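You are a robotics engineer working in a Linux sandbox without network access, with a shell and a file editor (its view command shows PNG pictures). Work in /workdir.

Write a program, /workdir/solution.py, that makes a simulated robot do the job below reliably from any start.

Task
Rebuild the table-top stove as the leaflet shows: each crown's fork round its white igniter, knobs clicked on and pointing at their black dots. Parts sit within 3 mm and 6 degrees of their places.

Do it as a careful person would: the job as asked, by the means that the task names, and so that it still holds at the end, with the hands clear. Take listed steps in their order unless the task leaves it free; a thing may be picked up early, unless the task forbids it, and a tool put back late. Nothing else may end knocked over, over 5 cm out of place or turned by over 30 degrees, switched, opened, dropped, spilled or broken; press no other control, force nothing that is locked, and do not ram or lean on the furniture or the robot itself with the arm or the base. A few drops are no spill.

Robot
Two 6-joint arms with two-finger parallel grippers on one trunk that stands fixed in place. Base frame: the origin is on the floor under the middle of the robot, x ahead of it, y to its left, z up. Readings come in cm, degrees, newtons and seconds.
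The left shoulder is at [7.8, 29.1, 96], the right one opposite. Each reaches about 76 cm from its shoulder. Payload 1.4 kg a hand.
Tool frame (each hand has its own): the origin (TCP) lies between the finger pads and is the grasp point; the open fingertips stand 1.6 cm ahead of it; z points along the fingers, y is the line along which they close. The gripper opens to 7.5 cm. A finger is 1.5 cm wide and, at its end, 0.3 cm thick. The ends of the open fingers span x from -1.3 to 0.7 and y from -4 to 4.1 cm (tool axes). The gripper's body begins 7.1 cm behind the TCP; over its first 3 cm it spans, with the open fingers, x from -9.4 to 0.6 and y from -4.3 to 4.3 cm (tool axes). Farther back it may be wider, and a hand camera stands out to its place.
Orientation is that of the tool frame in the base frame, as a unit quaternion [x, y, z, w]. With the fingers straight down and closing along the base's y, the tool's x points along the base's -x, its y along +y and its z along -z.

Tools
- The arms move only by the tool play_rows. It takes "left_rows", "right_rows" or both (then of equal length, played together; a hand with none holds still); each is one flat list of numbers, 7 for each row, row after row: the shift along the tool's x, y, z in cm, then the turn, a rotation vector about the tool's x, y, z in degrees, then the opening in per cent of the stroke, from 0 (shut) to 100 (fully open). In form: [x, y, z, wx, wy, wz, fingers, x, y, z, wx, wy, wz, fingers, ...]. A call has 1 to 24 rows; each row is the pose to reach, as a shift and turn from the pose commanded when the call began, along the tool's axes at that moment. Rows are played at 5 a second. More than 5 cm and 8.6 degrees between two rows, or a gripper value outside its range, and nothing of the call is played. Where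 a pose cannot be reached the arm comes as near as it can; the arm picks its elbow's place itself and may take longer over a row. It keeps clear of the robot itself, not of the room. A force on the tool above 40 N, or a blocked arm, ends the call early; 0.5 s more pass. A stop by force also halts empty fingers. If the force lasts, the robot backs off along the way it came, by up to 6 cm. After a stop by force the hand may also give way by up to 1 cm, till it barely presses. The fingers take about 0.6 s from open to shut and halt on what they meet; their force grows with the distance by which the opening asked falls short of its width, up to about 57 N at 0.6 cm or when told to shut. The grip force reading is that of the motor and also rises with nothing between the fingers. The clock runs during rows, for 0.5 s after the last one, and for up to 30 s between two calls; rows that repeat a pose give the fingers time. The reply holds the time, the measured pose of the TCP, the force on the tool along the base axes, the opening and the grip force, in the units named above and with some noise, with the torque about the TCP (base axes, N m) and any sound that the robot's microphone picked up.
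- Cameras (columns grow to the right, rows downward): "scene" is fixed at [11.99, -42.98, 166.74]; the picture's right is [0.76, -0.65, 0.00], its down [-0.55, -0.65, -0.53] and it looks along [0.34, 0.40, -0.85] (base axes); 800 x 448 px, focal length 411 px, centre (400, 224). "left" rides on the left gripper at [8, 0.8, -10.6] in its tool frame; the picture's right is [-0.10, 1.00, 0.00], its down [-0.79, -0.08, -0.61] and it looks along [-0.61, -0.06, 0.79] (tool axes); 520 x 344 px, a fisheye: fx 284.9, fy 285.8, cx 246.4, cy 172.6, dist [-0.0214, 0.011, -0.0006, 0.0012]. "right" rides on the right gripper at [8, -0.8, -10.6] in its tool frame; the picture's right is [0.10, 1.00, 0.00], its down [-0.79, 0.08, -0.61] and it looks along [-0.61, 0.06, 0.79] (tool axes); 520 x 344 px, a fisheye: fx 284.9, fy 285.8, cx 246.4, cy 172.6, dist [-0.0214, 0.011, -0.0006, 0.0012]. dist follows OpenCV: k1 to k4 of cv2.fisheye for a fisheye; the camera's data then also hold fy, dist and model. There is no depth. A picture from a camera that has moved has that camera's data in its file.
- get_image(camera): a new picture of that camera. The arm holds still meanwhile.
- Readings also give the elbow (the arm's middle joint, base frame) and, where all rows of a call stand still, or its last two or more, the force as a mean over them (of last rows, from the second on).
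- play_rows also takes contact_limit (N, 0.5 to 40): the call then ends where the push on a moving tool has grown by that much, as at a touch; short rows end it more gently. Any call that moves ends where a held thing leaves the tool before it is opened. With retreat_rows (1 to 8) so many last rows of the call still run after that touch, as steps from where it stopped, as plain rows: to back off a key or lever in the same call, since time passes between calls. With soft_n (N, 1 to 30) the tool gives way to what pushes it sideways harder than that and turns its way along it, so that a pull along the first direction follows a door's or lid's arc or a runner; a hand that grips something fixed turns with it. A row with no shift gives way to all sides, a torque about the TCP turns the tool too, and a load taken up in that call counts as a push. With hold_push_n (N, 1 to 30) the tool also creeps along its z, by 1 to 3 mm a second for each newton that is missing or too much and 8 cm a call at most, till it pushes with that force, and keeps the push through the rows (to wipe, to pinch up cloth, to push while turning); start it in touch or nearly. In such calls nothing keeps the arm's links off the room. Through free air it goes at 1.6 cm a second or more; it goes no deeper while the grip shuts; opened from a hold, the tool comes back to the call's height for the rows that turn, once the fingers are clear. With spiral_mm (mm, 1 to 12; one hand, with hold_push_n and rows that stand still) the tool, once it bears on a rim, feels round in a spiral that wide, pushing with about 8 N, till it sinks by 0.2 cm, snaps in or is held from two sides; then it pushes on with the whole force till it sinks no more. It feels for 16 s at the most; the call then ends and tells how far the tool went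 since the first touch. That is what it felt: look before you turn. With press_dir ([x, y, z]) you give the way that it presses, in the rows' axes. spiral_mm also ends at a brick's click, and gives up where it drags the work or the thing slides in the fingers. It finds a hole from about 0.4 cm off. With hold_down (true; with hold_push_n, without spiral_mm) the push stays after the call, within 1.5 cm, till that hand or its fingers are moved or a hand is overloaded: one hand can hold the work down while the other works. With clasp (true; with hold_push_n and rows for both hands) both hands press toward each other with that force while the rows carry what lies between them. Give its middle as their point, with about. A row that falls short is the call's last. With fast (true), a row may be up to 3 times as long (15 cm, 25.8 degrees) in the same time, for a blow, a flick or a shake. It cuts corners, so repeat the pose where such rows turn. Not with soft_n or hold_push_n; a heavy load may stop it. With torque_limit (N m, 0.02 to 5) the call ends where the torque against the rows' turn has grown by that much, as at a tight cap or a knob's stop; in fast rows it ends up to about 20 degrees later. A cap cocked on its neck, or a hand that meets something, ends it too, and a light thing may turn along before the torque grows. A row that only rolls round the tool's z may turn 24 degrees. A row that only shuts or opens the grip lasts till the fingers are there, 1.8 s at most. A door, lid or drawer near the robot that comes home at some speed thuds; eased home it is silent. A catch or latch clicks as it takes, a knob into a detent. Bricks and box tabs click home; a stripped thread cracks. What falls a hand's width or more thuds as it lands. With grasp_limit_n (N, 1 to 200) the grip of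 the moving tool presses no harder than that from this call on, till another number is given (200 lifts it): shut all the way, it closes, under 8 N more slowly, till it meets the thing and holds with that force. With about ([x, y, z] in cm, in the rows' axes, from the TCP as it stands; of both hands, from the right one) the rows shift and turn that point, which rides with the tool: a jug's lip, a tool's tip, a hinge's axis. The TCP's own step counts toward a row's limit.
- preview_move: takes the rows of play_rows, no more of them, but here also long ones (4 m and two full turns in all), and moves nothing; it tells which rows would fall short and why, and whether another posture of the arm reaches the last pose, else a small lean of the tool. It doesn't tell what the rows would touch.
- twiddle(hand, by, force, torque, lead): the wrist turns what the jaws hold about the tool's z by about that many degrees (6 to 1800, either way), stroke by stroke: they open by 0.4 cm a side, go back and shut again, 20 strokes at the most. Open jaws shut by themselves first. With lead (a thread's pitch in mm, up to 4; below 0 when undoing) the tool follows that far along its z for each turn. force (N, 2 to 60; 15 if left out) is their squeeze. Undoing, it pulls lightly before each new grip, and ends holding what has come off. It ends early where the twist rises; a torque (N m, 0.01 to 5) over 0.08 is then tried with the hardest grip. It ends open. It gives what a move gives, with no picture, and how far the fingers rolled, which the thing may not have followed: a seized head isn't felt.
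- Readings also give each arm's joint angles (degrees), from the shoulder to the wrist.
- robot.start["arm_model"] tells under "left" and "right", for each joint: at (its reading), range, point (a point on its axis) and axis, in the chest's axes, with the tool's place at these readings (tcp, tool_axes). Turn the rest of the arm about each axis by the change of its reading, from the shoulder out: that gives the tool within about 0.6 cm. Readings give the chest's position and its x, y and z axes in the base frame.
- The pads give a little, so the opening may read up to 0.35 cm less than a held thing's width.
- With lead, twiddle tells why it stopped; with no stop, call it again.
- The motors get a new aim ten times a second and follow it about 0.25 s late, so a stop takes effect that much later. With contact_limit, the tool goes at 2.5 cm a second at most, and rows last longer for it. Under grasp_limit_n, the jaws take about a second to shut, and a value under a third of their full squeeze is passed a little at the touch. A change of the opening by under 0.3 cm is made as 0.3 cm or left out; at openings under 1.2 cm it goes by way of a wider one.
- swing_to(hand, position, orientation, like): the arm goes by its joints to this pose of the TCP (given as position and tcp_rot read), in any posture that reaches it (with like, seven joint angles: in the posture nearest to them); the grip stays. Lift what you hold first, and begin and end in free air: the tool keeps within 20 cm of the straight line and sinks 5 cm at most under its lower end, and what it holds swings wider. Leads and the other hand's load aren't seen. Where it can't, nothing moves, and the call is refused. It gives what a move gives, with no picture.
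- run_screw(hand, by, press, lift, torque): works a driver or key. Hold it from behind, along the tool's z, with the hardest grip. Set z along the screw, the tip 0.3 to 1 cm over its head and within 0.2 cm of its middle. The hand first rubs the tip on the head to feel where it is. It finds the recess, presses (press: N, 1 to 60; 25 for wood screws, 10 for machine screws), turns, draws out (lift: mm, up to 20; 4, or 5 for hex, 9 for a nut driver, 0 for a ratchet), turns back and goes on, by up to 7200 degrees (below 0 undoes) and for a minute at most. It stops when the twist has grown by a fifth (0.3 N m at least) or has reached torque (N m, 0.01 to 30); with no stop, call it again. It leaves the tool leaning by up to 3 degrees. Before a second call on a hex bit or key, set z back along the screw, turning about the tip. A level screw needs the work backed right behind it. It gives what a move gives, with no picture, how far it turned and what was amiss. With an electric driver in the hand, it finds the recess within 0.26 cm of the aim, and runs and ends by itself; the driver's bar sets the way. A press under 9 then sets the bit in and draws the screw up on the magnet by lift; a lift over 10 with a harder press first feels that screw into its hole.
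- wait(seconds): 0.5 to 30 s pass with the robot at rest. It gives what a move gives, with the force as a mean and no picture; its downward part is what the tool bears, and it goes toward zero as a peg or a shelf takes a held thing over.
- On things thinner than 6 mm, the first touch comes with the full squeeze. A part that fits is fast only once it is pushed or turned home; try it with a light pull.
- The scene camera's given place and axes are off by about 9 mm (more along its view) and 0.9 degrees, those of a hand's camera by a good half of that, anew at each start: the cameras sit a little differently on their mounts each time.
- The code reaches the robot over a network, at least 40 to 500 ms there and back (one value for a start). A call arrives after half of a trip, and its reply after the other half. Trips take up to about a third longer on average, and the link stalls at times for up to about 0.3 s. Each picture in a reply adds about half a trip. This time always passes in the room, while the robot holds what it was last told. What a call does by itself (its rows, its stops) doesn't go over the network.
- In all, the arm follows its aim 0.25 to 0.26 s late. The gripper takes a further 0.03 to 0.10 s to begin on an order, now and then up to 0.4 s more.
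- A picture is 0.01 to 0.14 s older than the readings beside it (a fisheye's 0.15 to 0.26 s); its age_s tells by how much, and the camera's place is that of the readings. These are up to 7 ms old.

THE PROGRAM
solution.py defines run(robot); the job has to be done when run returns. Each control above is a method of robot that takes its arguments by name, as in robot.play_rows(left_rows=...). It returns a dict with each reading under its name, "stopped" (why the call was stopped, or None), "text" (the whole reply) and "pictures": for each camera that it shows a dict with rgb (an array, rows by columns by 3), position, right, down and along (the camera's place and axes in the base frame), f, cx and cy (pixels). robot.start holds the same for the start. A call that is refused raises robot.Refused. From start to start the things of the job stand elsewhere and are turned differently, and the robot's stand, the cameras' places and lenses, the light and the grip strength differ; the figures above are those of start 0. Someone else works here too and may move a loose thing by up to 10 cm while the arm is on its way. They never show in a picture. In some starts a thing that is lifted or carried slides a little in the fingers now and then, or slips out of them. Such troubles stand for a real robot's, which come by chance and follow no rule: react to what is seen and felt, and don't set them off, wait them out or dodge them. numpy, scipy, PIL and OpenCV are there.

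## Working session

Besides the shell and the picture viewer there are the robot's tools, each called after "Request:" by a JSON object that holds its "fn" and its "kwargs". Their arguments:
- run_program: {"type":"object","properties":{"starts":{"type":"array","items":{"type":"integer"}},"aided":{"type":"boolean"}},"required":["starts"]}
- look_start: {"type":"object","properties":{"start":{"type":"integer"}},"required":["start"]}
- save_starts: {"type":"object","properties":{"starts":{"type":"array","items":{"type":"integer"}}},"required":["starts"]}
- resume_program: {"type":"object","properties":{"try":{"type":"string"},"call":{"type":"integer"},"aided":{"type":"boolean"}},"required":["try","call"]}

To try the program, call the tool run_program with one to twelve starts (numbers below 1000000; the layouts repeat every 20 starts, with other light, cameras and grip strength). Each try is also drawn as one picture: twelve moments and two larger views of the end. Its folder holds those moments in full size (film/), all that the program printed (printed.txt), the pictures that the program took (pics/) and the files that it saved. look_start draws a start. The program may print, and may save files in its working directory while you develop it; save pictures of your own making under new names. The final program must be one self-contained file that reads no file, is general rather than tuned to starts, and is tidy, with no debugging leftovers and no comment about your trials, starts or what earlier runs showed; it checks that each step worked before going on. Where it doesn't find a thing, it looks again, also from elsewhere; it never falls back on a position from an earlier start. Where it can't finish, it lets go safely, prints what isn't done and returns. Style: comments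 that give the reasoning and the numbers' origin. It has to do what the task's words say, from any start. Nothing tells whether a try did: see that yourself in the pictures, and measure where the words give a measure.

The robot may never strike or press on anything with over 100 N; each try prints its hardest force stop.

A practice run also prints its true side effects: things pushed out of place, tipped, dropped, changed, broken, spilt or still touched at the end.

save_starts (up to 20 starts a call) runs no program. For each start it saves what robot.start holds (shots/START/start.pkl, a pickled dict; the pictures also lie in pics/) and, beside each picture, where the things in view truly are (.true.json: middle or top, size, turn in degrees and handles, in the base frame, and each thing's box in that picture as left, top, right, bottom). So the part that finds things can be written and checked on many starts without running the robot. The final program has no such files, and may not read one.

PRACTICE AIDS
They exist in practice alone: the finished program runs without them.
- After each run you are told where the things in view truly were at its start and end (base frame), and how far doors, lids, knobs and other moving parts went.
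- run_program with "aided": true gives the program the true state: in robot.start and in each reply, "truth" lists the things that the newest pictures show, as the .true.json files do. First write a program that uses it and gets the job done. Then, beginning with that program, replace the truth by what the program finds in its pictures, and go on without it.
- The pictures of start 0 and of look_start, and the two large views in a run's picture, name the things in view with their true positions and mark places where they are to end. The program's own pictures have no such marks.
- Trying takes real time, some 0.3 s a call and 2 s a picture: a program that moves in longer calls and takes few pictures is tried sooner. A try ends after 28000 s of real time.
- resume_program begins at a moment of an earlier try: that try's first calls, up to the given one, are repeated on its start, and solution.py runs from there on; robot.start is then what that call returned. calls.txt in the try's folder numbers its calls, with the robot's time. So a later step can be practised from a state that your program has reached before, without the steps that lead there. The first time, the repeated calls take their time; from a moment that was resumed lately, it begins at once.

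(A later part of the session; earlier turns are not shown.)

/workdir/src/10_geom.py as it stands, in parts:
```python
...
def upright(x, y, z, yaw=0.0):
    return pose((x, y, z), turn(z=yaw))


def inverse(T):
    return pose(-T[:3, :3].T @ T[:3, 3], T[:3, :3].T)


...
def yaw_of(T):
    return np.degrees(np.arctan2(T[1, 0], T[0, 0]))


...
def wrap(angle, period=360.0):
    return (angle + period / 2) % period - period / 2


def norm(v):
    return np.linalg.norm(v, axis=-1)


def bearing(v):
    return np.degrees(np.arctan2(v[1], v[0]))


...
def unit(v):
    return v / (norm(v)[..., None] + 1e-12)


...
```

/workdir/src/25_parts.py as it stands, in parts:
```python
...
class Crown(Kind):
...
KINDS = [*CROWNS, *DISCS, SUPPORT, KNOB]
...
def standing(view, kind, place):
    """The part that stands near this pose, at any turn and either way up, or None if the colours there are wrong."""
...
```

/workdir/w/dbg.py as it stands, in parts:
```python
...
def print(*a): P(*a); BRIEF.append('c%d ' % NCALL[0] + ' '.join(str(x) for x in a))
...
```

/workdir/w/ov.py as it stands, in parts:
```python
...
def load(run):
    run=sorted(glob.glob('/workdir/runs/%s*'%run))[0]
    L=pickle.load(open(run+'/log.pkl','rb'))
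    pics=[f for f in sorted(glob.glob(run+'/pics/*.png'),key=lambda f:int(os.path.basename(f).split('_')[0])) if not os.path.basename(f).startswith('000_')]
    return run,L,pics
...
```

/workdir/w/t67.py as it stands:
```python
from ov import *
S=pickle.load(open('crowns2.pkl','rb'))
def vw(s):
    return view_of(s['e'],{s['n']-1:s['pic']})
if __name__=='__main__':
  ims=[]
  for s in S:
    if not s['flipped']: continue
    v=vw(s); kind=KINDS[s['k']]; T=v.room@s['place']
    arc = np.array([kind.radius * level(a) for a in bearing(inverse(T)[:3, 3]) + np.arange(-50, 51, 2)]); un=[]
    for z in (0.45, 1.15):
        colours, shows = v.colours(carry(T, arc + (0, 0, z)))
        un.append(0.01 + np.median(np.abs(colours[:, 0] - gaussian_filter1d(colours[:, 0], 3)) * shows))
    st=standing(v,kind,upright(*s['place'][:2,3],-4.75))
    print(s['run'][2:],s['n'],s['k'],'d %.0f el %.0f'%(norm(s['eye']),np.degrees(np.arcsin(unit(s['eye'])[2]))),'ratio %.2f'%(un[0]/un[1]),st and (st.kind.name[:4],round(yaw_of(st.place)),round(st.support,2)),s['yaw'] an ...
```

```bash
cd /workdir && grep -h MESSED runs/019_*/log.txt | cut -c1-160; cd w && cat > t78.py <<'EOF'
from t67 import *
R=pickle.load(open('crowns4.pkl','rb')); el=lambda r:np.degrees(np.arcsin(unit(r['eye'])[2]))
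run,L,pics=load('029_start29')
for n,c,yaw in ((12,(-20.2,14.72),-57),(13,(-20.2,14.72),-57),(17,(-20.12,11.89),76),(18,(-20.12,11.89),76)):
    e=[e for e in L['log'] if e['n']==n][-1]; e2=dict(e); e2['things']=[t for t in e['things'] if norm(t[1][:2,3]-c)>2]; pl=upright(*c,-4.75,yaw)
    R.append(dict(run='029_start29',n=n,k=0,flipped=False,e=e2,place=pl,yaw=yaw,eye=inverse(e['room'])[:3,3]-pl[:3,3],pic=pics[n-1]))
U=[r for r in R if not r['flipped']]; rel=lambda r:wrap(r['yaw']+180-bearing(r['eye']))
V=[vw(r) for r in U]
for mc in ((1,0,-1),(0,1,-1),(0,1.3,-1.3),(-0.5,2,-1.5)):
    Crown.marker_colour=mc
    for r,v in zip(U,V):
        v.blockers=[b for b in v.blockers[:3]]+([v.blockers[-1]] if r['e']['held'] else [])
        st=standing(v,KINDS[r['k']],upright(*r['place'][:2,3],-4.75)); r['new']=st and (st.kind is not KINDS[r['k']],yaw_of(st.place),st.turn_seen,st.support)
    key='new'; err=lambda r:wrap(r[key][1]-r['yaw']) if r[key] else 99
    print(mc,'seen&right',sum(bool(r[key] and r[key][2] and abs(err(r))<10) for r in U),'unseen in view',[(round(el(r)),round(rel(r)),round(err(r))) for r in U if r[key] and not r[key][2] and abs(rel(r))<115],'none',sum(not r[key] for r in U))
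    print('  seen but wrong',[(r['run'][2:],r['n'],round(el(r)),round(rel(r)),round(err(r))) for r in U if r[key] and r[key][2] and abs(err(r))>10])
print([(r['n'],round(el(r)),r['new']) for r in U[-4:]])
EOF
python t78.py
```

```text
MESSED large crown [-15.11  17.49] [('large burner c', [38.0, 19.9, 74.8], 180)]
MESSED small disc [-15.51  -8.59] [('small burner d', [37.3, -0.8, 74.6], 180)]
MESSED knob [-11.48  27.96] [('small burner d', [37.3, -0.8, 74.6], 180)]
MESSED knob [-16.01 -26.55] [('small burner d', [37.3, -0.8, 74.6], 180)]
(1, 0, -1) seen&right 207 unseen in view [(61, 58, -51)] none 6
  seen but wrong [('3_start10', 13, 59, -167, 54), ('3_start10', 31, 55, 148, -18), ('3_start13', 13, 59, 172, -59), ('3_start17', 11, 29, 172, 171), ('3_start4', 12, 37, -124, 25), ('3_start4', 23, 47, 165, -43), ('3_start7', 3, 42, -149, 161), ('7_start3', 14, 26, -139, 119), ('7_start6', 37, 50, -175, -64), ('9_start29', 12, 57, 38, -76), ('9_start29', 13, 47, 48, -75)]
(0, 1, -1) seen&right 210 unseen in view [(61, 58, -51)] none 6
  seen but wrong [('3_start10', 13, 59, -167, 54), ('3_start17', 11, 29, 172, 171)]
(0, 1.3, -1.3) seen&right 209 unseen in view [(61, 58, -51)] none 6
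  seen but wrong [('3_start10', 13, 59, -167, 54), ('3_start10', 31, 55, 148, -18), ('3_start13', 13, 59, 172, -59), ('3_start15', 7, 47, 84, 141), ('3_start17', 11, 29, 172, 171), ('3_start4', 22, 56, 164, -24), ('3_start4', 23, 47, 165, -43), ('7_start6', 37, 50, -175, -64)]
(-0.5, 2, -1.5) seen&right 211 unseen in view [(61, 58, 151)] none 6
  seen but wrong [('3_start10', 13, 59, -167, 54), ('3_start10', 31, 55, 148, -18), ('3_start13', 13, 59, 172, -59), ('3_start15', 7, 47, 84, 141), ('3_start17', 11, 29, 172, 171), ('3_start4', 22, 56, 164, -24), ('3_start4', 23, 47, 165, -43)]
[(12, 57, (False, np.float64(-57.146509640173555), np.True_, np.float64(0.7980537638272593))), (13, 47, (False, np.float64(-57.07245144525024), np.True_, np.float64(0.6977415049131933))), (17, 19, (False, np.float64(78.45924547561799), np.True_, np.float64(0.6716572834732973))), (18, 3, (False, np.float64(72.08204217972927), np.True_, np.float64(0.7554281592180928)))]
```

```bash
cd /workdir && wc -l src/*.py && cat src/00_head.py src/10_geom.py src/15_models.py
```

```text
   17 src/00_head.py
  172 src/10_geom.py
   54 src/12_kin.py
  130 src/15_models.py
  185 src/20_vision.py
  286 src/25_parts.py
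  297 src/30_arm.py
  157 src/40_plan.py
  435 src/50_job.py
 1733 total
"""Rebuilds the table-top stove in the leaflet's order: crowns, discs, pan supports, knobs.

The joint readings put the fingers millimetres and degrees off, and the seats leave about 2 mm of
play. So all is measured in the hand cameras' pictures, by fitting models to their edges: the stove
tells where the hand is, and the same picture tells how the part sits in the fingers. Each part is
found, taken, lined up over its seat, pressed in lightly, let go and looked at again. A step that
fails raises a Setback; the hand then gets clear, and the part is looked for and planned anew.
"""
import copy
import itertools

import cv2
import numpy as np
from scipy.interpolate import CubicSpline
from scipy.ndimage import gaussian_filter1d
from scipy.spatial import ConvexHull
from scipy.spatial.transform import Rotation


# ----------------------------------------------------------------------------------------------
# Poses: 4 x 4 matrices, lengths in cm, angles in degrees.
# ----------------------------------------------------------------------------------------------

def pose(position=(0, 0, 0), axes=None):
    T = np.eye(4)
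    T[:3, 3] = position
    if axes is not None:
        T[:3, :3] = axes
    return T


def turn(x=0.0, y=0.0, z=0.0):
    """The rotation matrix of a rotation vector."""
    return cv2.Rodrigues(np.radians([x, y, z]))[0]


def upright(x, y, z, yaw=0.0):
    return pose((x, y, z), turn(z=yaw))


def inverse(T):
    return pose(-T[:3, :3].T @ T[:3, 3], T[:3, :3].T)


def carry(T, points):
    """Points as moved by a pose, or by each of an array of poses."""
    shift = T[:3, 3] if T.ndim == 2 else T[..., None, :3, 3]
    return np.asarray(points, float) @ np.swapaxes(T[..., :3, :3], -1, -2) + shift


def step(v):
    """The pose that a small shift (3) and turn (3) stand for."""
    return pose(v[:3], turn(*v[3:]))


def unstep(T):
    return np.r_[T[:3, 3], Rotation.from_matrix(T[:3, :3]).as_rotvec(degrees=True)]


def shifted(T, by):
    return pose(by) @ T


def yaw_of(T):
    return np.degrees(np.arctan2(T[1, 0], T[0, 0]))


def lean_of(T):
    return np.degrees(np.arccos(np.clip(T[2, 2], -1, 1)))


def wrap(angle, period=360.0):
    return (angle + period / 2) % period - period / 2


def norm(v):
    return np.linalg.norm(v, axis=-1)


def bearing(v):
    return np.degrees(np.arctan2(v[1], v[0]))


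def level(angle):
    """The level unit vector with this bearing."""
    return np.array([np.cos(np.radians(angle)), np.sin(np.radians(angle)), 0.0])


def unit(v):
    return v / (norm(v)[..., None] + 1e-12)


# ----------------------------------------------------------------------------------------------
# Shapes: the edges that a camera sees of a thing, and convex solids for what the thing hides.
# ----------------------------------------------------------------------------------------------

class Shape:
    def __init__(self):
        self.solids, self.walls = [], []
        self.points, self.tangents = np.zeros((2, 0, 3))

    def solid(self, corners):
        corners = np.asarray(corners, float)
        planes = ConvexHull(corners).equations
        planes = planes[np.unique(planes.round(4) + 0.0, axis=0, return_index=True)[1]]
        middle = corners.mean(0)
        self.solids.append((planes, middle, norm(corners - middle).max()))

    def add(self, points, tangents):
        self.points, self.tangents = np.vstack([self.points, points]), np.vstack([self.tangents, tangents])

    def line(self, a, b, count):
        a, b = np.asarray(a, float), np.asarray(b, float)
        self.add(a + (np.arange(count)[:, None] + 0.5) / count * (b - a), np.tile(unit(b - a), (count, 1)))

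    def path(self, corners, count):
        for a, b in zip(corners, corners[1:]):
            self.line(a, b, count)

    def circle(self, x, y, z, radius, count):
        a = (np.arange(count) + 0.5) * 2 * np.pi / count
        self.add(np.c_[x + radius * np.cos(a), y + radius * np.sin(a), np.full(count, z)],
                 np.c_[-np.sin(a), np.cos(a), 0 * a])

    def box(self, low, high, counts=(0, 0, 0), yaw=0.0):
        """A box, with so many samples on its edges along x, y and z."""
        picks = np.array(list(itertools.product((0, 1), repeat=3)))
        corners = np.where(picks, high, low) @ turn(z=yaw).T
        self.solid(corners)
        for i, j in itertools.combinations(range(8), 2):
            differs = np.flatnonzero(picks[i] != picks[j])
            if len(differs) == 1 and counts[differs[0]]:
                self.line(corners[i], corners[j], counts[differs[0]])

    def lathe(self, x, y, profile, counts, wall=True):
        """A convex solid of revolution from its (radius, height) corners, with samples on each."""
        self.solid([(x, y, z) + r * level(a) for r, z in profile for a in np.arange(16) * 22.5])
        for (r, z), count in zip(profile, counts):
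            if count:
                self.circle(x, y, z, r, count)
        if wall:
            self.walls.append((x, y, *profile[0], *profile[1]))

    def edges(self, eye):
        """Points and tangents of all creases, and of the round walls' outlines as seen from eye."""
        points, tangents = [self.points], [self.tangents]
        share = np.array([[0.15], [0.38], [0.62], [0.85]])
        for x, y, r0, z0, r1, z1 in self.walls:
            away = eye[:2] - (x, y)
            radius = r0 + (r1 - r0) * (eye[2] - z0) / (z1 - z0)
            half = np.degrees(np.arccos(np.clip(radius / (norm(away) + 1e-9), -1, 1)))
            for side in (-1, 1):
                out = level(bearing(away) + side * half)
                a, b = (x, y, z0) + r0 * out, (x, y, z1) + r1 * out
                points.append(a + share * (b - a))
                tangents.append(np.tile(unit(b - a), (4, 1)))
        return np.vstack(points), np.vstack(tangents)

    def hides(self, eye, points, grow):
        """Which points have one of the solids, grown by so much, between them and the eye."""
        hidden = np.zeros(len(points), bool)
        rays = eye - points
        ways = unit(rays)
        for planes, middle, radius in self.solids:
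            near = np.flatnonzero((eye - middle) @ (eye - middle) - (ways @ (eye - middle)) ** 2
                                  < (radius + 2 * abs(grow)) ** 2)
            if len(near):
                outside = points[near] @ planes[:, :3].T + planes[:, 3] - grow
                rate = rays[near] @ planes[:, :3].T
                crossing = -outside / np.where(np.abs(rate) < 1e-9, 1e-9, rate)
                enters = np.where(rate < -1e-9, crossing, 0).max(1)
                leaves = np.where(rate < -1e-9, 1, crossing).min(1)
                hidden[near] |= np.maximum(enters, 0) < np.minimum(leaves, 1)
        return hidden


class Posed:
    """A shape that lies at another pose in its frame."""

    def __init__(self, shape, T):
        self.shape, self.T, self.back = shape, T, inverse(T)
        self.points = carry(T, shape.points)

    def edges(self, eye):
        points, tangents = self.shape.edges(carry(self.back, eye))
        return carry(self.T, points), tangents @ self.T[:3, :3].T

    def hides(self, eye, points, grow):
        return self.shape.hides(carry(self.back, eye), carry(self.back, points), grow)


# ----------------------------------------------------------------------------------------------
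# The stove, its parts and the hand. The sizes are measured from close-up pictures.
# The stove's frame lies in the middle of its top, x away from the knobs, y towards the large
# burner. A part's frame lies in the middle of its foot and has the stove's axes when it is home.
# ----------------------------------------------------------------------------------------------

STOVE_HEIGHT = 4.75                   # of its top over the table
STATIONS = (14.0, -14.0, 0.0)         # y of the large, the medium and the small burner
BURNER_X, SPINDLE_X = 3.0, -7.6
PLATE_TOP, CROWN_HEIGHT, SPIGOT = 0.57, 1.6, 0.53
CROWN_RADII = (2.79, 2.34, 1.89)


def stove_shape():
    s = Shape()
    s.box((-10.85, -21.3, -3.85), (10.55, 21.3, 0))
    # The rounded rim shines differently from each side, so it gets few samples.
    s.path([(-10.85, -21.33, 0), (10.55, -21.33, 0), (10.55, 21.33, 0), (-10.85, 21.33, 0), (-10.85, -21.33, 0)], 22)
    s.path([(10.6, -21.43, -3.83), (-10.95, -21.43, -3.83), (-10.95, 21.43, -3.83), (10.6, 21.43, -3.83)], 22)
    for y, boss, igniter in zip(STATIONS, (1.535, 1.19, 0.83), (3.55, 3.05, 2.6)):
        s.lathe(BURNER_X, y, [(5.33, 0), (5.33, 0.37), (5.1, PLATE_TOP)], (64, 64, 64), wall=False)
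        s.lathe(BURNER_X, y, [(boss, PLATE_TOP), (boss, 1.2), (boss - 0.12, 1.35)], (24, 24, 24))
        s.circle(BURNER_X, y, 1.35, 0.23, 8)
        s.lathe(BURNER_X - igniter, y, [(0.2, PLATE_TOP), (0.2, 1.8)], ())
        s.circle(-5.0, y, 0, 0.245, 12)
        s.lathe(SPINDLE_X, y, [(1.19, 0), (1.19, 0.18)], (0, 28), wall=False)
        s.lathe(SPINDLE_X, y, [(0.275, 0.18), (0.275, 1.26), (0.175, 1.36)], (0, 0, 8))
        for tip, foot, aside, half in ((-7.13, -7.89, 2.68, 0.3), (-9.0, -9.59, 1.9, 0.23), (-9.78, -10.29, 0, 0.17)):
            flame = [(tip, y + aside, 0), (foot, y + aside + half, 0), (foot, y + aside - half, 0)]
            s.path(flame + flame[:1], 3)
    return s


def crown_shape(radius, hole):
    s = Shape()
    s.lathe(0, 0, [(radius, 0), (radius, CROWN_HEIGHT - 0.01)], (48, 48))
    for z in (0, CROWN_HEIGHT - 0.01):
        s.circle(0, 0, z, hole, 32)
    for y in (-0.735, 0.365):
        s.box((-radius - 1.19, y, 0), (-radius + 0.1, y + 0.37, 0.42), (5, 2, 2))
    return s


def disc_shape(radius, spigot):
    s = Shape()
    s.lathe(0, 0, [(spigot, 0.1), (spigot, SPIGOT), (spigot - 0.1, 0)], (0, 0, 36))
    s.lathe(0, 0, [(radius, SPIGOT), (radius, 1.0), (0.7 * radius, 1.1), (0.1, 1.2)], (48, 48))
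    return s


def spigot_shape(radius):
    """The edges that the wall of a disc's spigot shows when it faces up."""
    s = Shape()
    s.lathe(0, 0, [(radius, 0.13), (radius, SPIGOT), (radius - 0.1, 0)], (24, 24, 0))
    return s


def support_shape():
    s = Shape()
    for a in range(0, 360, 15):
        s.solid([r * level(b) + (0, 0, z) for b in (a, a + 15) for r in (5.45, 6.1) for z in (0, 0.71)])
    for radius, z in itertools.product((5.4, 6.1), (0, 0.71)):
        s.circle(0, 0, z, radius, 72)
    for yaw in (45, 135, 225, 315):
        s.box((5.49, -0.3, 0.71), (6.07, 0.3, 3.3), (0, 0, 6), yaw)
        s.box((2.46, -0.3, 3.3), (6.07, 0.3, 4.2), (8, 2, 2), yaw)
    return s


def knob_shape():
    s = Shape()
    s.lathe(0, 0, [(1.745, 0), (1.615, 2.34)], (36, 48))
    # The mark stands proud of the rim; seen from the side, 0.2 mm of its height look like a degree of turn.
    s.line((0.17, -0.175, 2.475), (0.17, 0.175, 2.475), 2)
    for y in (-0.175, 0.175):
        s.line((0.17, y, 2.475), (1.45, y, 2.475), 8)
    return s


def finger_outlines(width):
    """The fingers' outer front edges, tips and inner back edges, in the tool's frame."""
    s = Shape()
    for side in (-1, 1):
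        def at(corners):
            return [(x, side * (width / 2 + y), z) for x, y, z in corners]
        s.path(at([(0.65, 0.215, 1.6), (0.5, 0.54, 0.4), (0.465, 0.745, -0.7), (0.5, 1.435, -2.5),
                   (0.42, 2.285, -4.3), (0.755, 2.34, -5.6)]), 8)
        s.path(at([(0.65, 0.04, 1.6), (0.65, 0.16, 1.6)]), 3)
        if width > 2:
            s.path(at([(-0.745, 0, 1.6), (-1.77, 0, 0.5), (-3.0, 0.09, -0.8), (-4.28, 0.175, -2.2)]), 8)
    return s


# Cuts through a finger from its tip back: z, x of its back edge, thickness at its front edge.
FINGER_CUTS = ((1.6, -0.75, 0.25), (-0.7, -3.0, 0.75), (-4.3, -6.8, 2.3), (-7.0, -9.4, 2.4))


def hand_shape(width):
    s = Shape()
    for side, cuts in itertools.product((-1, 1), zip(FINGER_CUTS, FINGER_CUTS[1:])):
        s.solid([(x, side * (width / 2 + y), z) for z, back, thick in cuts
                 for x, y in ((0.6, 0), (0.6, thick), (back, 0), (back, 0.3))])
    s.box((-9.4, -6.2, -12), (0.9, 6.2, -5.9))
    return s


def hand_points(width):
    """Points on the outside of the hand, in the tool's frame, and the radius of a ball round each."""
    z = np.array([1.6, 0.6, -0.7, -1.9, -3.1, -4.3, -5.9])
    back, thick = (np.interp(-z, -np.array(FINGER_CUTS)[:, 0], np.array(FINGER_CUTS)[:, k]) for k in (1, 2))
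    balls = [np.c_[x + 0 * z, side * (width / 2 + y + 0 * z), z, 0 * z] for side in (-1, 1)
             for x, y in ((0.65, thick), (back / 2, thick / 2), (back, 0.25))]
    balls += [[(x, y, -7.4, 1.5) for x in (-0.6, -4, -7.9) for y in (-4.7, -2, 2, 4.7)]]
    balls += [[(3, 0, -12, 1.2), (6, 0, -12, 1.2), (8.9, -0.8, -11.8, 1.65), (8.9, 0.8, -11.8, 1.65)]]  # the camera
    balls += [[(-4.4, 0, -12, 4.5), (-4.4, 0, -16.6, 4.5)]]
    balls = np.vstack(balls)
    return balls[:, :3], balls[:, 3]


def leaflet_shape():
    s = Shape()
    s.solid([(x, y, z) for y in (-21, 21) for x, z in ((15, -STOVE_HEIGHT), (34, -STOVE_HEIGHT), (25, 21))])
    return s


CAMERA = np.array([8.0, 0.0, -10.6])
FINGER_CORNER = np.array([0.65, 0.0, 1.6])  # the lowest point of a finger that tilts forward
STOVE, LEAFLET = stove_shape(), leaflet_shape()
```

```bash
cd /workdir && cat src/25_parts.py
```

```text
# ----------------------------------------------------------------------------------------------
# The kinds of part, and finding them in a picture.
# ----------------------------------------------------------------------------------------------

class Kind:
    """What the parts of one kind share; the subclasses hold the figures for each family.

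    tips is the height over the part's foot at which the fingers end, seat the x and z of its foot
    when it is home, and entries the heights over the seat at which it can catch on something.
    weight (N) is reckoned from how far the arm sags under it.
    """

    period = 360      # the turn about its axis after which a part looks the same; 0 for any turn
    fork = 0.0        # how far something stands out beyond the radius
    inset = 0.0       # how far from the axis, towards the hand, the fingers take it
    skews = (0,)      # angles by which the closing fingers may have to swing it into line
    approach = 0.8    # gap between the part and each open finger
    least = 0.55      # share of its edges that a picture has to bear out
    stray = 0.0       # how far from its axis the search for circles may put it

    def __init__(self, name, radius, rings, shape):
        self.name, self.radius, self.rings, self.shape = name, radius, rings, shape
        self.width = 2 * radius  # between the fingers
        self.body = Shape()
        self.body.lathe(0, 0, [(radius, 0), (radius, self.ring_height)], ())
        # A part that has fallen on its head counts as a kind of its own.
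        self.proper, self.rest = self, np.eye(4)
        other = self.overturned = copy.copy(self)
        other.name, other.rest = f'overturned {name}', pose((0, 0, self.height), turn(x=180))
        other.shape = Posed(shape, other.rest)

    def home(self, station):
        return upright(self.seat[0], station, self.seat[1])

    def skin(self, eye):
        """Points on the part that show its own colour to an eye at this place."""
        facing = bearing(eye) + np.linspace(-65, 65, 9)
        return np.array([self.radius * level(a) + (0, 0, share * self.height) for a in facing for share in (0.2, 0.85)]
                        + [0.78 * self.radius * level(a) + (0, 0, self.height) for a in range(0, 360, 30)])

    def centred(self, view, place):
        """The place near this one at which the part's skin shows most of its own colour."""
        T = view.room @ place
        shifts = np.array([(x, y, 0) for x in np.arange(-8, 9) for y in np.arange(-8, 9)]) * self.stray / 8
        points = shifts[:, None] + self.skin(inverse(T)[:3, 3])
        colours, shows = view.colours(carry(T, points.reshape(-1, 3)))
        value = colours @ self.colour
        value = np.where(shows, value, np.median(value)).reshape(len(shifts), -1).mean(1)
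        return place @ pose(shifts[np.argmax(value - 0.01 * norm(shifts))])

    def tint(self, view, T):
        """The part's colour over that of its surroundings, as logarithms, or None if either is hidden."""
        own, shows = view.colours(carry(T, self.skin(inverse(T)[:3, 3])))
        around, clear = view.colours(carry(T, [(self.radius + 1.8) * level(a) for a in range(0, 360, 15)]))
        return np.median(own[shows], 0) - np.median(around[clear], 0) if min(shows.sum(), clear.sum()) >= 4 else None

    def best_turn(self, view, T):
        """The turn about the part's axis at which its fork, mark or bars show, and how plainly they do."""
        yaws = np.arange(0, self.period, 3.0)
        points = np.vstack([carry(upright(0, 0, 0, yaw), self.marker()) for yaw in yaws])
        colours, shows = view.colours(carry(T, points))
        # A fork shows neither behind its crown nor right in front of it.
        eye = inverse(T)[:3, 3]
        shows &= ~self.body.hides(eye, points + self.fork * unit(points - eye), 0)
        if not shows.any():
            return 0.0, 0.0
        value = colours @ self.marker_colour
        # A turn that hides the marker scores 0, and so wins if the marker shows nowhere.
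        score = (np.clip(value - np.median(value[shows]) - 0.12, -0.15, 0.5) * shows).reshape(len(yaws), -1).mean(1)
        best = gaussian_filter1d(score, 1.0, mode='wrap').argmax()
        return yaws[best], score[best]

    def upside_down(self, view, T):
        return False

    def grip(self, heading, tilt, skew=0):
        """The tool's pose in the part's frame for taking it with this heading and tilt."""
        axes = leaning(heading + skew, tilt)
        # Upright pads take a part by their middle, those at 45 degrees right over their lowest corner.
        back = self.inset + 0.7 * max(0.0, 1 - tilt / 45)
        return pose((0, 0, self.tips) - back * level(heading) - axes @ FINGER_CORNER, axes)

    def grip_cost(self, heading):
        """The cost of taking it with this heading in its own frame."""
        return 0.0


class Crown(Kind):
    height, ring_height, fork, tips, weight = CROWN_HEIGHT, CROWN_HEIGHT, 1.3, 0.5, 0.8
    seat, entries = (BURNER_X, PLATE_TOP), (1.53, 0.78)  # the igniter comes first, then the boss
    marker_colour = (1, 0, -1)  # brass is yellower than wood
    tipping = 120               # it balances on its edge at 105 to 112 degrees

    def marker(self):
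        return np.array([(-self.radius - x, y, 0.3) for x in (0.35, 0.65, 0.95) for y in (-0.55, 0.55)])

    def best_turn(self, view, T):
        if self.proper is self:
            return super().best_turn(view, T)
        # Overturned, it mostly shows its fork against its own wall, so the edges have to tell instead of the colour.
        prior = (0.1, 0.1, 0.05, 0.1, 0.1, 4)
        matches = {yaw: fit([(view, self.shape, lambda x: T @ upright(0, 0, 0, yaw) @ step(x))], prior, 5, 6)
                   for yaw in range(0, 360, 10)}
        yaw = max(matches, key=lambda yaw: matches[yaw].support @ matches[yaw].count)
        return yaw + matches[yaw].x[5], matches[yaw].support[0]

    def upside_down(self, view, T):
        """Its slots lie in the upper half of its wall, and make that half 2 to 8 times as uneven as the other."""
        arc = np.array([self.radius * level(a) for a in bearing(inverse(T)[:3, 3]) + np.arange(-50, 51, 2)])
        uneven = []
        for z in (0.45, 1.15):
            colours, shows = view.colours(carry(T, arc + (0, 0, z)))
            ripple = np.abs(colours[:, 0] - gaussian_filter1d(colours[:, 0], 3))
            uneven.append(0.01 + np.median(ripple * shows))
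        return uneven[0] > 1.5 * uneven[1]

    def grip_cost(self, heading):
        # At 90 degrees a finger would close on the fork. To be tipped over, it needs the fork towards the hand.
        aside = abs(wrap(heading, 180 if self.proper is self else 360))
        return 0.0 if aside < 40 else 2.0 if aside < 50 else np.inf

    def coloured(self, red, green, blue):
        return red - blue > 0.25 and red - green < 0.4


class Disc(Kind):
    height, ring_height, period, tips, weight = 1.2, 1.0, 0, 0.22, 0.6
    seat, entries = (BURNER_X, PLATE_TOP + CROWN_HEIGHT - SPIGOT), (SPIGOT,)
    least = 0.63   # so plain a shape is easily mimicked
    tipping = 106  # it balances on its edge at 95 degrees

    def __init__(self, name, radius, spigot):
        super().__init__(name, radius, (radius,), disc_shape(radius, spigot))
        self.spigot = Posed(spigot_shape(spigot), self.overturned.rest)

    def upside_down(self, view, T):
        """A spigot shows half of its edges or more; the shine on a disc's top mimics 0.4 at most."""
        terms = [(view, shape, lambda x: T @ step(x)) for shape in (self.overturned.shape, self.spigot)]
        match = fit(terms, (0.5, 0.5, 0.1, 1, 1, 0.01), 8, 16)
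        return match.count[1] > 20 and match.support[1] > 0.45

    def skin(self, eye):
        return np.array([share * self.radius * level(a) + (0, 0, 1.1)
                         for a in range(0, 360, 30) for share in (0.3, 0.7)])

    def coloured(self, red, green, blue):
        return green < -0.35 and red - blue < 0.15 or red - blue < -0.15


class Support(Kind):
    height, ring_height, period, inset, tips, approach, weight = 4.2, 0.71, 90, 4.8, 2.6, 1.2, 2.2
    skews = (0, -15, 15, -30, 30)
    seat, entries = (BURNER_X, 0.0), (PLATE_TOP,)
    stray, colour, marker_colour = 2.8, (0, -1, 0), (0, -0.5, 0)  # black all over

    def __init__(self, *figures):
        super().__init__(*figures)
        self.width = 0.6  # it is taken by one of its four bars

    def marker(self):
        return np.array([r * level(a) + (0, 0, 3.75) for r in (3, 4, 5, 5.7) for a in (45, 135, 225, 315)])

    def grip_cost(self, heading):
        return 0.0 if abs(wrap(heading - 45, 90)) < 1 else np.inf

    def skin(self, eye):
        return np.array([5.75 * level(a) + (0, 0, 0.4) for a in range(0, 360, 10)])

    def coloured(self, red, green, blue):
        return green < -0.7


class Knob(Kind):
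    height, ring_height, tips, weight = 2.4, 2.34, 0.8, 0.1
    seat, entries = (SPINDLE_X, 0.18), (1.18,)
    stray, colour, marker_colour = 2.0, (1, -1, 0), (0, 1, 0)  # red, with a white mark

    def marker(self):
        return np.array([(x, 0, 2.475) for x in (0.5, 0.75, 1.0, 1.25)])

    def coloured(self, red, green, blue):
        return red - green > 0.4


SIZES = ('large', 'medium', 'small')
CROWNS = [Crown(f'{size} crown', radius, (radius, hole), crown_shape(radius, hole))
          for size, radius, hole in zip(SIZES, CROWN_RADII, (1.57, 1.21, 0.855))]
DISCS = [Disc(f'{size} disc', radius, spigot)
         for size, radius, spigot in zip(SIZES, (2.925, 2.478, 2.03), (1.52, 1.17, 0.81))]
SUPPORT = Support('pan support', 6.1, (5.4, 6.1), support_shape())
KNOB = Knob('knob', 1.745, (1.615,), knob_shape())
KINDS = [*CROWNS, *DISCS, SUPPORT, KNOB]
PART_SEEN = 0.38  # share of a part's edges: a right fit finds 0.46 or more, one on bare wood 0.35 at most
TABLE = (-29, 33, -48, 48)  # the table's top round the stove, with a few cm to spare


class Part:
    """A part at a pose in the stove's frame, and how well a picture bore that out."""

    def __init__(self, kind, place):
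        self.kind, self.place = kind, place
        self.shape = copy.copy(kind.shape)  # its own, so that it is not taken to hide itself
        self.support, self.shown, self.distance, self.turn_seen = 1.0, 1.0, 0.0, True

    def at(self, place):
        part = copy.copy(self)
        part.place = place
        return part

    def level(self):
        return upright(*self.place[:3, 3], yaw_of(self.place))

    def on_table(self):
        return self.place[2, 3] < -STOVE_HEIGHT / 2

    def apart(self, other):
        return norm(self.place[:2, 3] - other.place[:2, 3])

    def overlaps(self, other):
        return self.apart(other) < 0.8 * (self.kind.radius + other.kind.radius)

    def misfit(self, target):
        """How far it is off a pose: sideways, in height, in lean and in turn."""
        off, period = inverse(target) @ self.place, self.kind.period
        return norm(off[:2, 3]), off[2, 3], lean_of(off), wrap(yaw_of(off), period) if period else 0.0

    def learn(self, new):
        """Takes over what a later look tells, unless that was from much farther away."""
        if 0.75 * new.distance < self.distance or new.turn_seen > self.turn_seen:
            # Of the turns that look the same it keeps the nearest, as a planned grip is tied to it.
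            turned = new.misfit(self.level())[3] if new.turn_seen >= self.turn_seen else 0.0
            self.place = upright(*new.place[:3, 3], yaw_of(self.place) + turned)
            self.distance, self.turn_seen = new.distance, self.turn_seen or new.turn_seen
            if new.kind is not self.kind:
                self.kind, self.shape = new.kind, new.shape


def refine(view, part, prior, reach, tries=40):
    """The part as fitted near its pose. prior is over shifts and turns along the part's own axes."""
    T = view.room @ part.place
    match = fit([(view, part.shape, lambda x: T @ step(x))], prior, reach, tries)
    part = part.at(part.place @ step(match.x))
    part.support, part.distance = match.support[0], norm(T[:3, 3])
    part.shown = view.free(carry(T @ step(match.x), part.shape.points[::2]), but=part.shape).mean()
    return part


def aligned(view, part):
    """The part as fitted at the turn at which its marker shows."""
    if part.kind.period:
        yaw, plain = part.kind.best_turn(view, view.room @ part.place)
        part = refine(view, part.at(part.place @ upright(0, 0, 0, yaw)), (0.2, 0.2, 0.1, 0.3, 0.3, 2), 4, 12)
        part.turn_seen = plain > 0.08
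    return part


def standing(view, kind, place):
    """The part that stands near this pose, at any turn and either way up, or None if the colours there are wrong."""
    tint = kind.tint(view, view.room @ place)
    if tint is None or not kind.coloured(*tint):
        return None
    prior = (0.4, 0.4, 0.1, 0.3, 0.3, 0.01)
    part = refine(view, Part(kind, place), prior, 6, 16)
    if part.support > PART_SEEN and kind.upside_down(view, view.room @ part.place):
        part = refine(view, Part(kind.overturned, upright(*part.place[:2, 3], place[2, 3])), prior, 8, 16)
    return aligned(view, part)


def detect(view, z=-STOVE_HEIGHT, area=TABLE, kinds=KINDS):
    """All parts that a picture shows standing at this height, near and steeply enough to tell their sizes apart."""
    eye, found = inverse(view.room)[:3, 3], []
    farthest = min(52, (eye[2] - z) / np.sin(np.radians(20)))
    for ring_height in {kind.ring_height for kind in kinds}:
        family = [kind for kind in kinds if kind.ring_height == ring_height]
        for kind, spots in zip(family, view.ring_scores(area, z + ring_height, [kind.rings for kind in family])):
            near = [upright(x, y, z) for _, x, y in spots if norm(eye - (x, y, z)) < farthest]
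            near = near[:14] + [kind.centred(view, place) for place in near[:6] if kind.stray]
            found += [standing(view, kind, place) for place in near]
    parts = []
    for part in sorted((p for p in found if p and p.support > p.kind.least and p.shown > 0.5),
                       key=lambda p: -p.support - (p.kind is SUPPORT)):
        if not any(part.overlaps(other) for other in parts):
            parts.append(part)
    return parts
```

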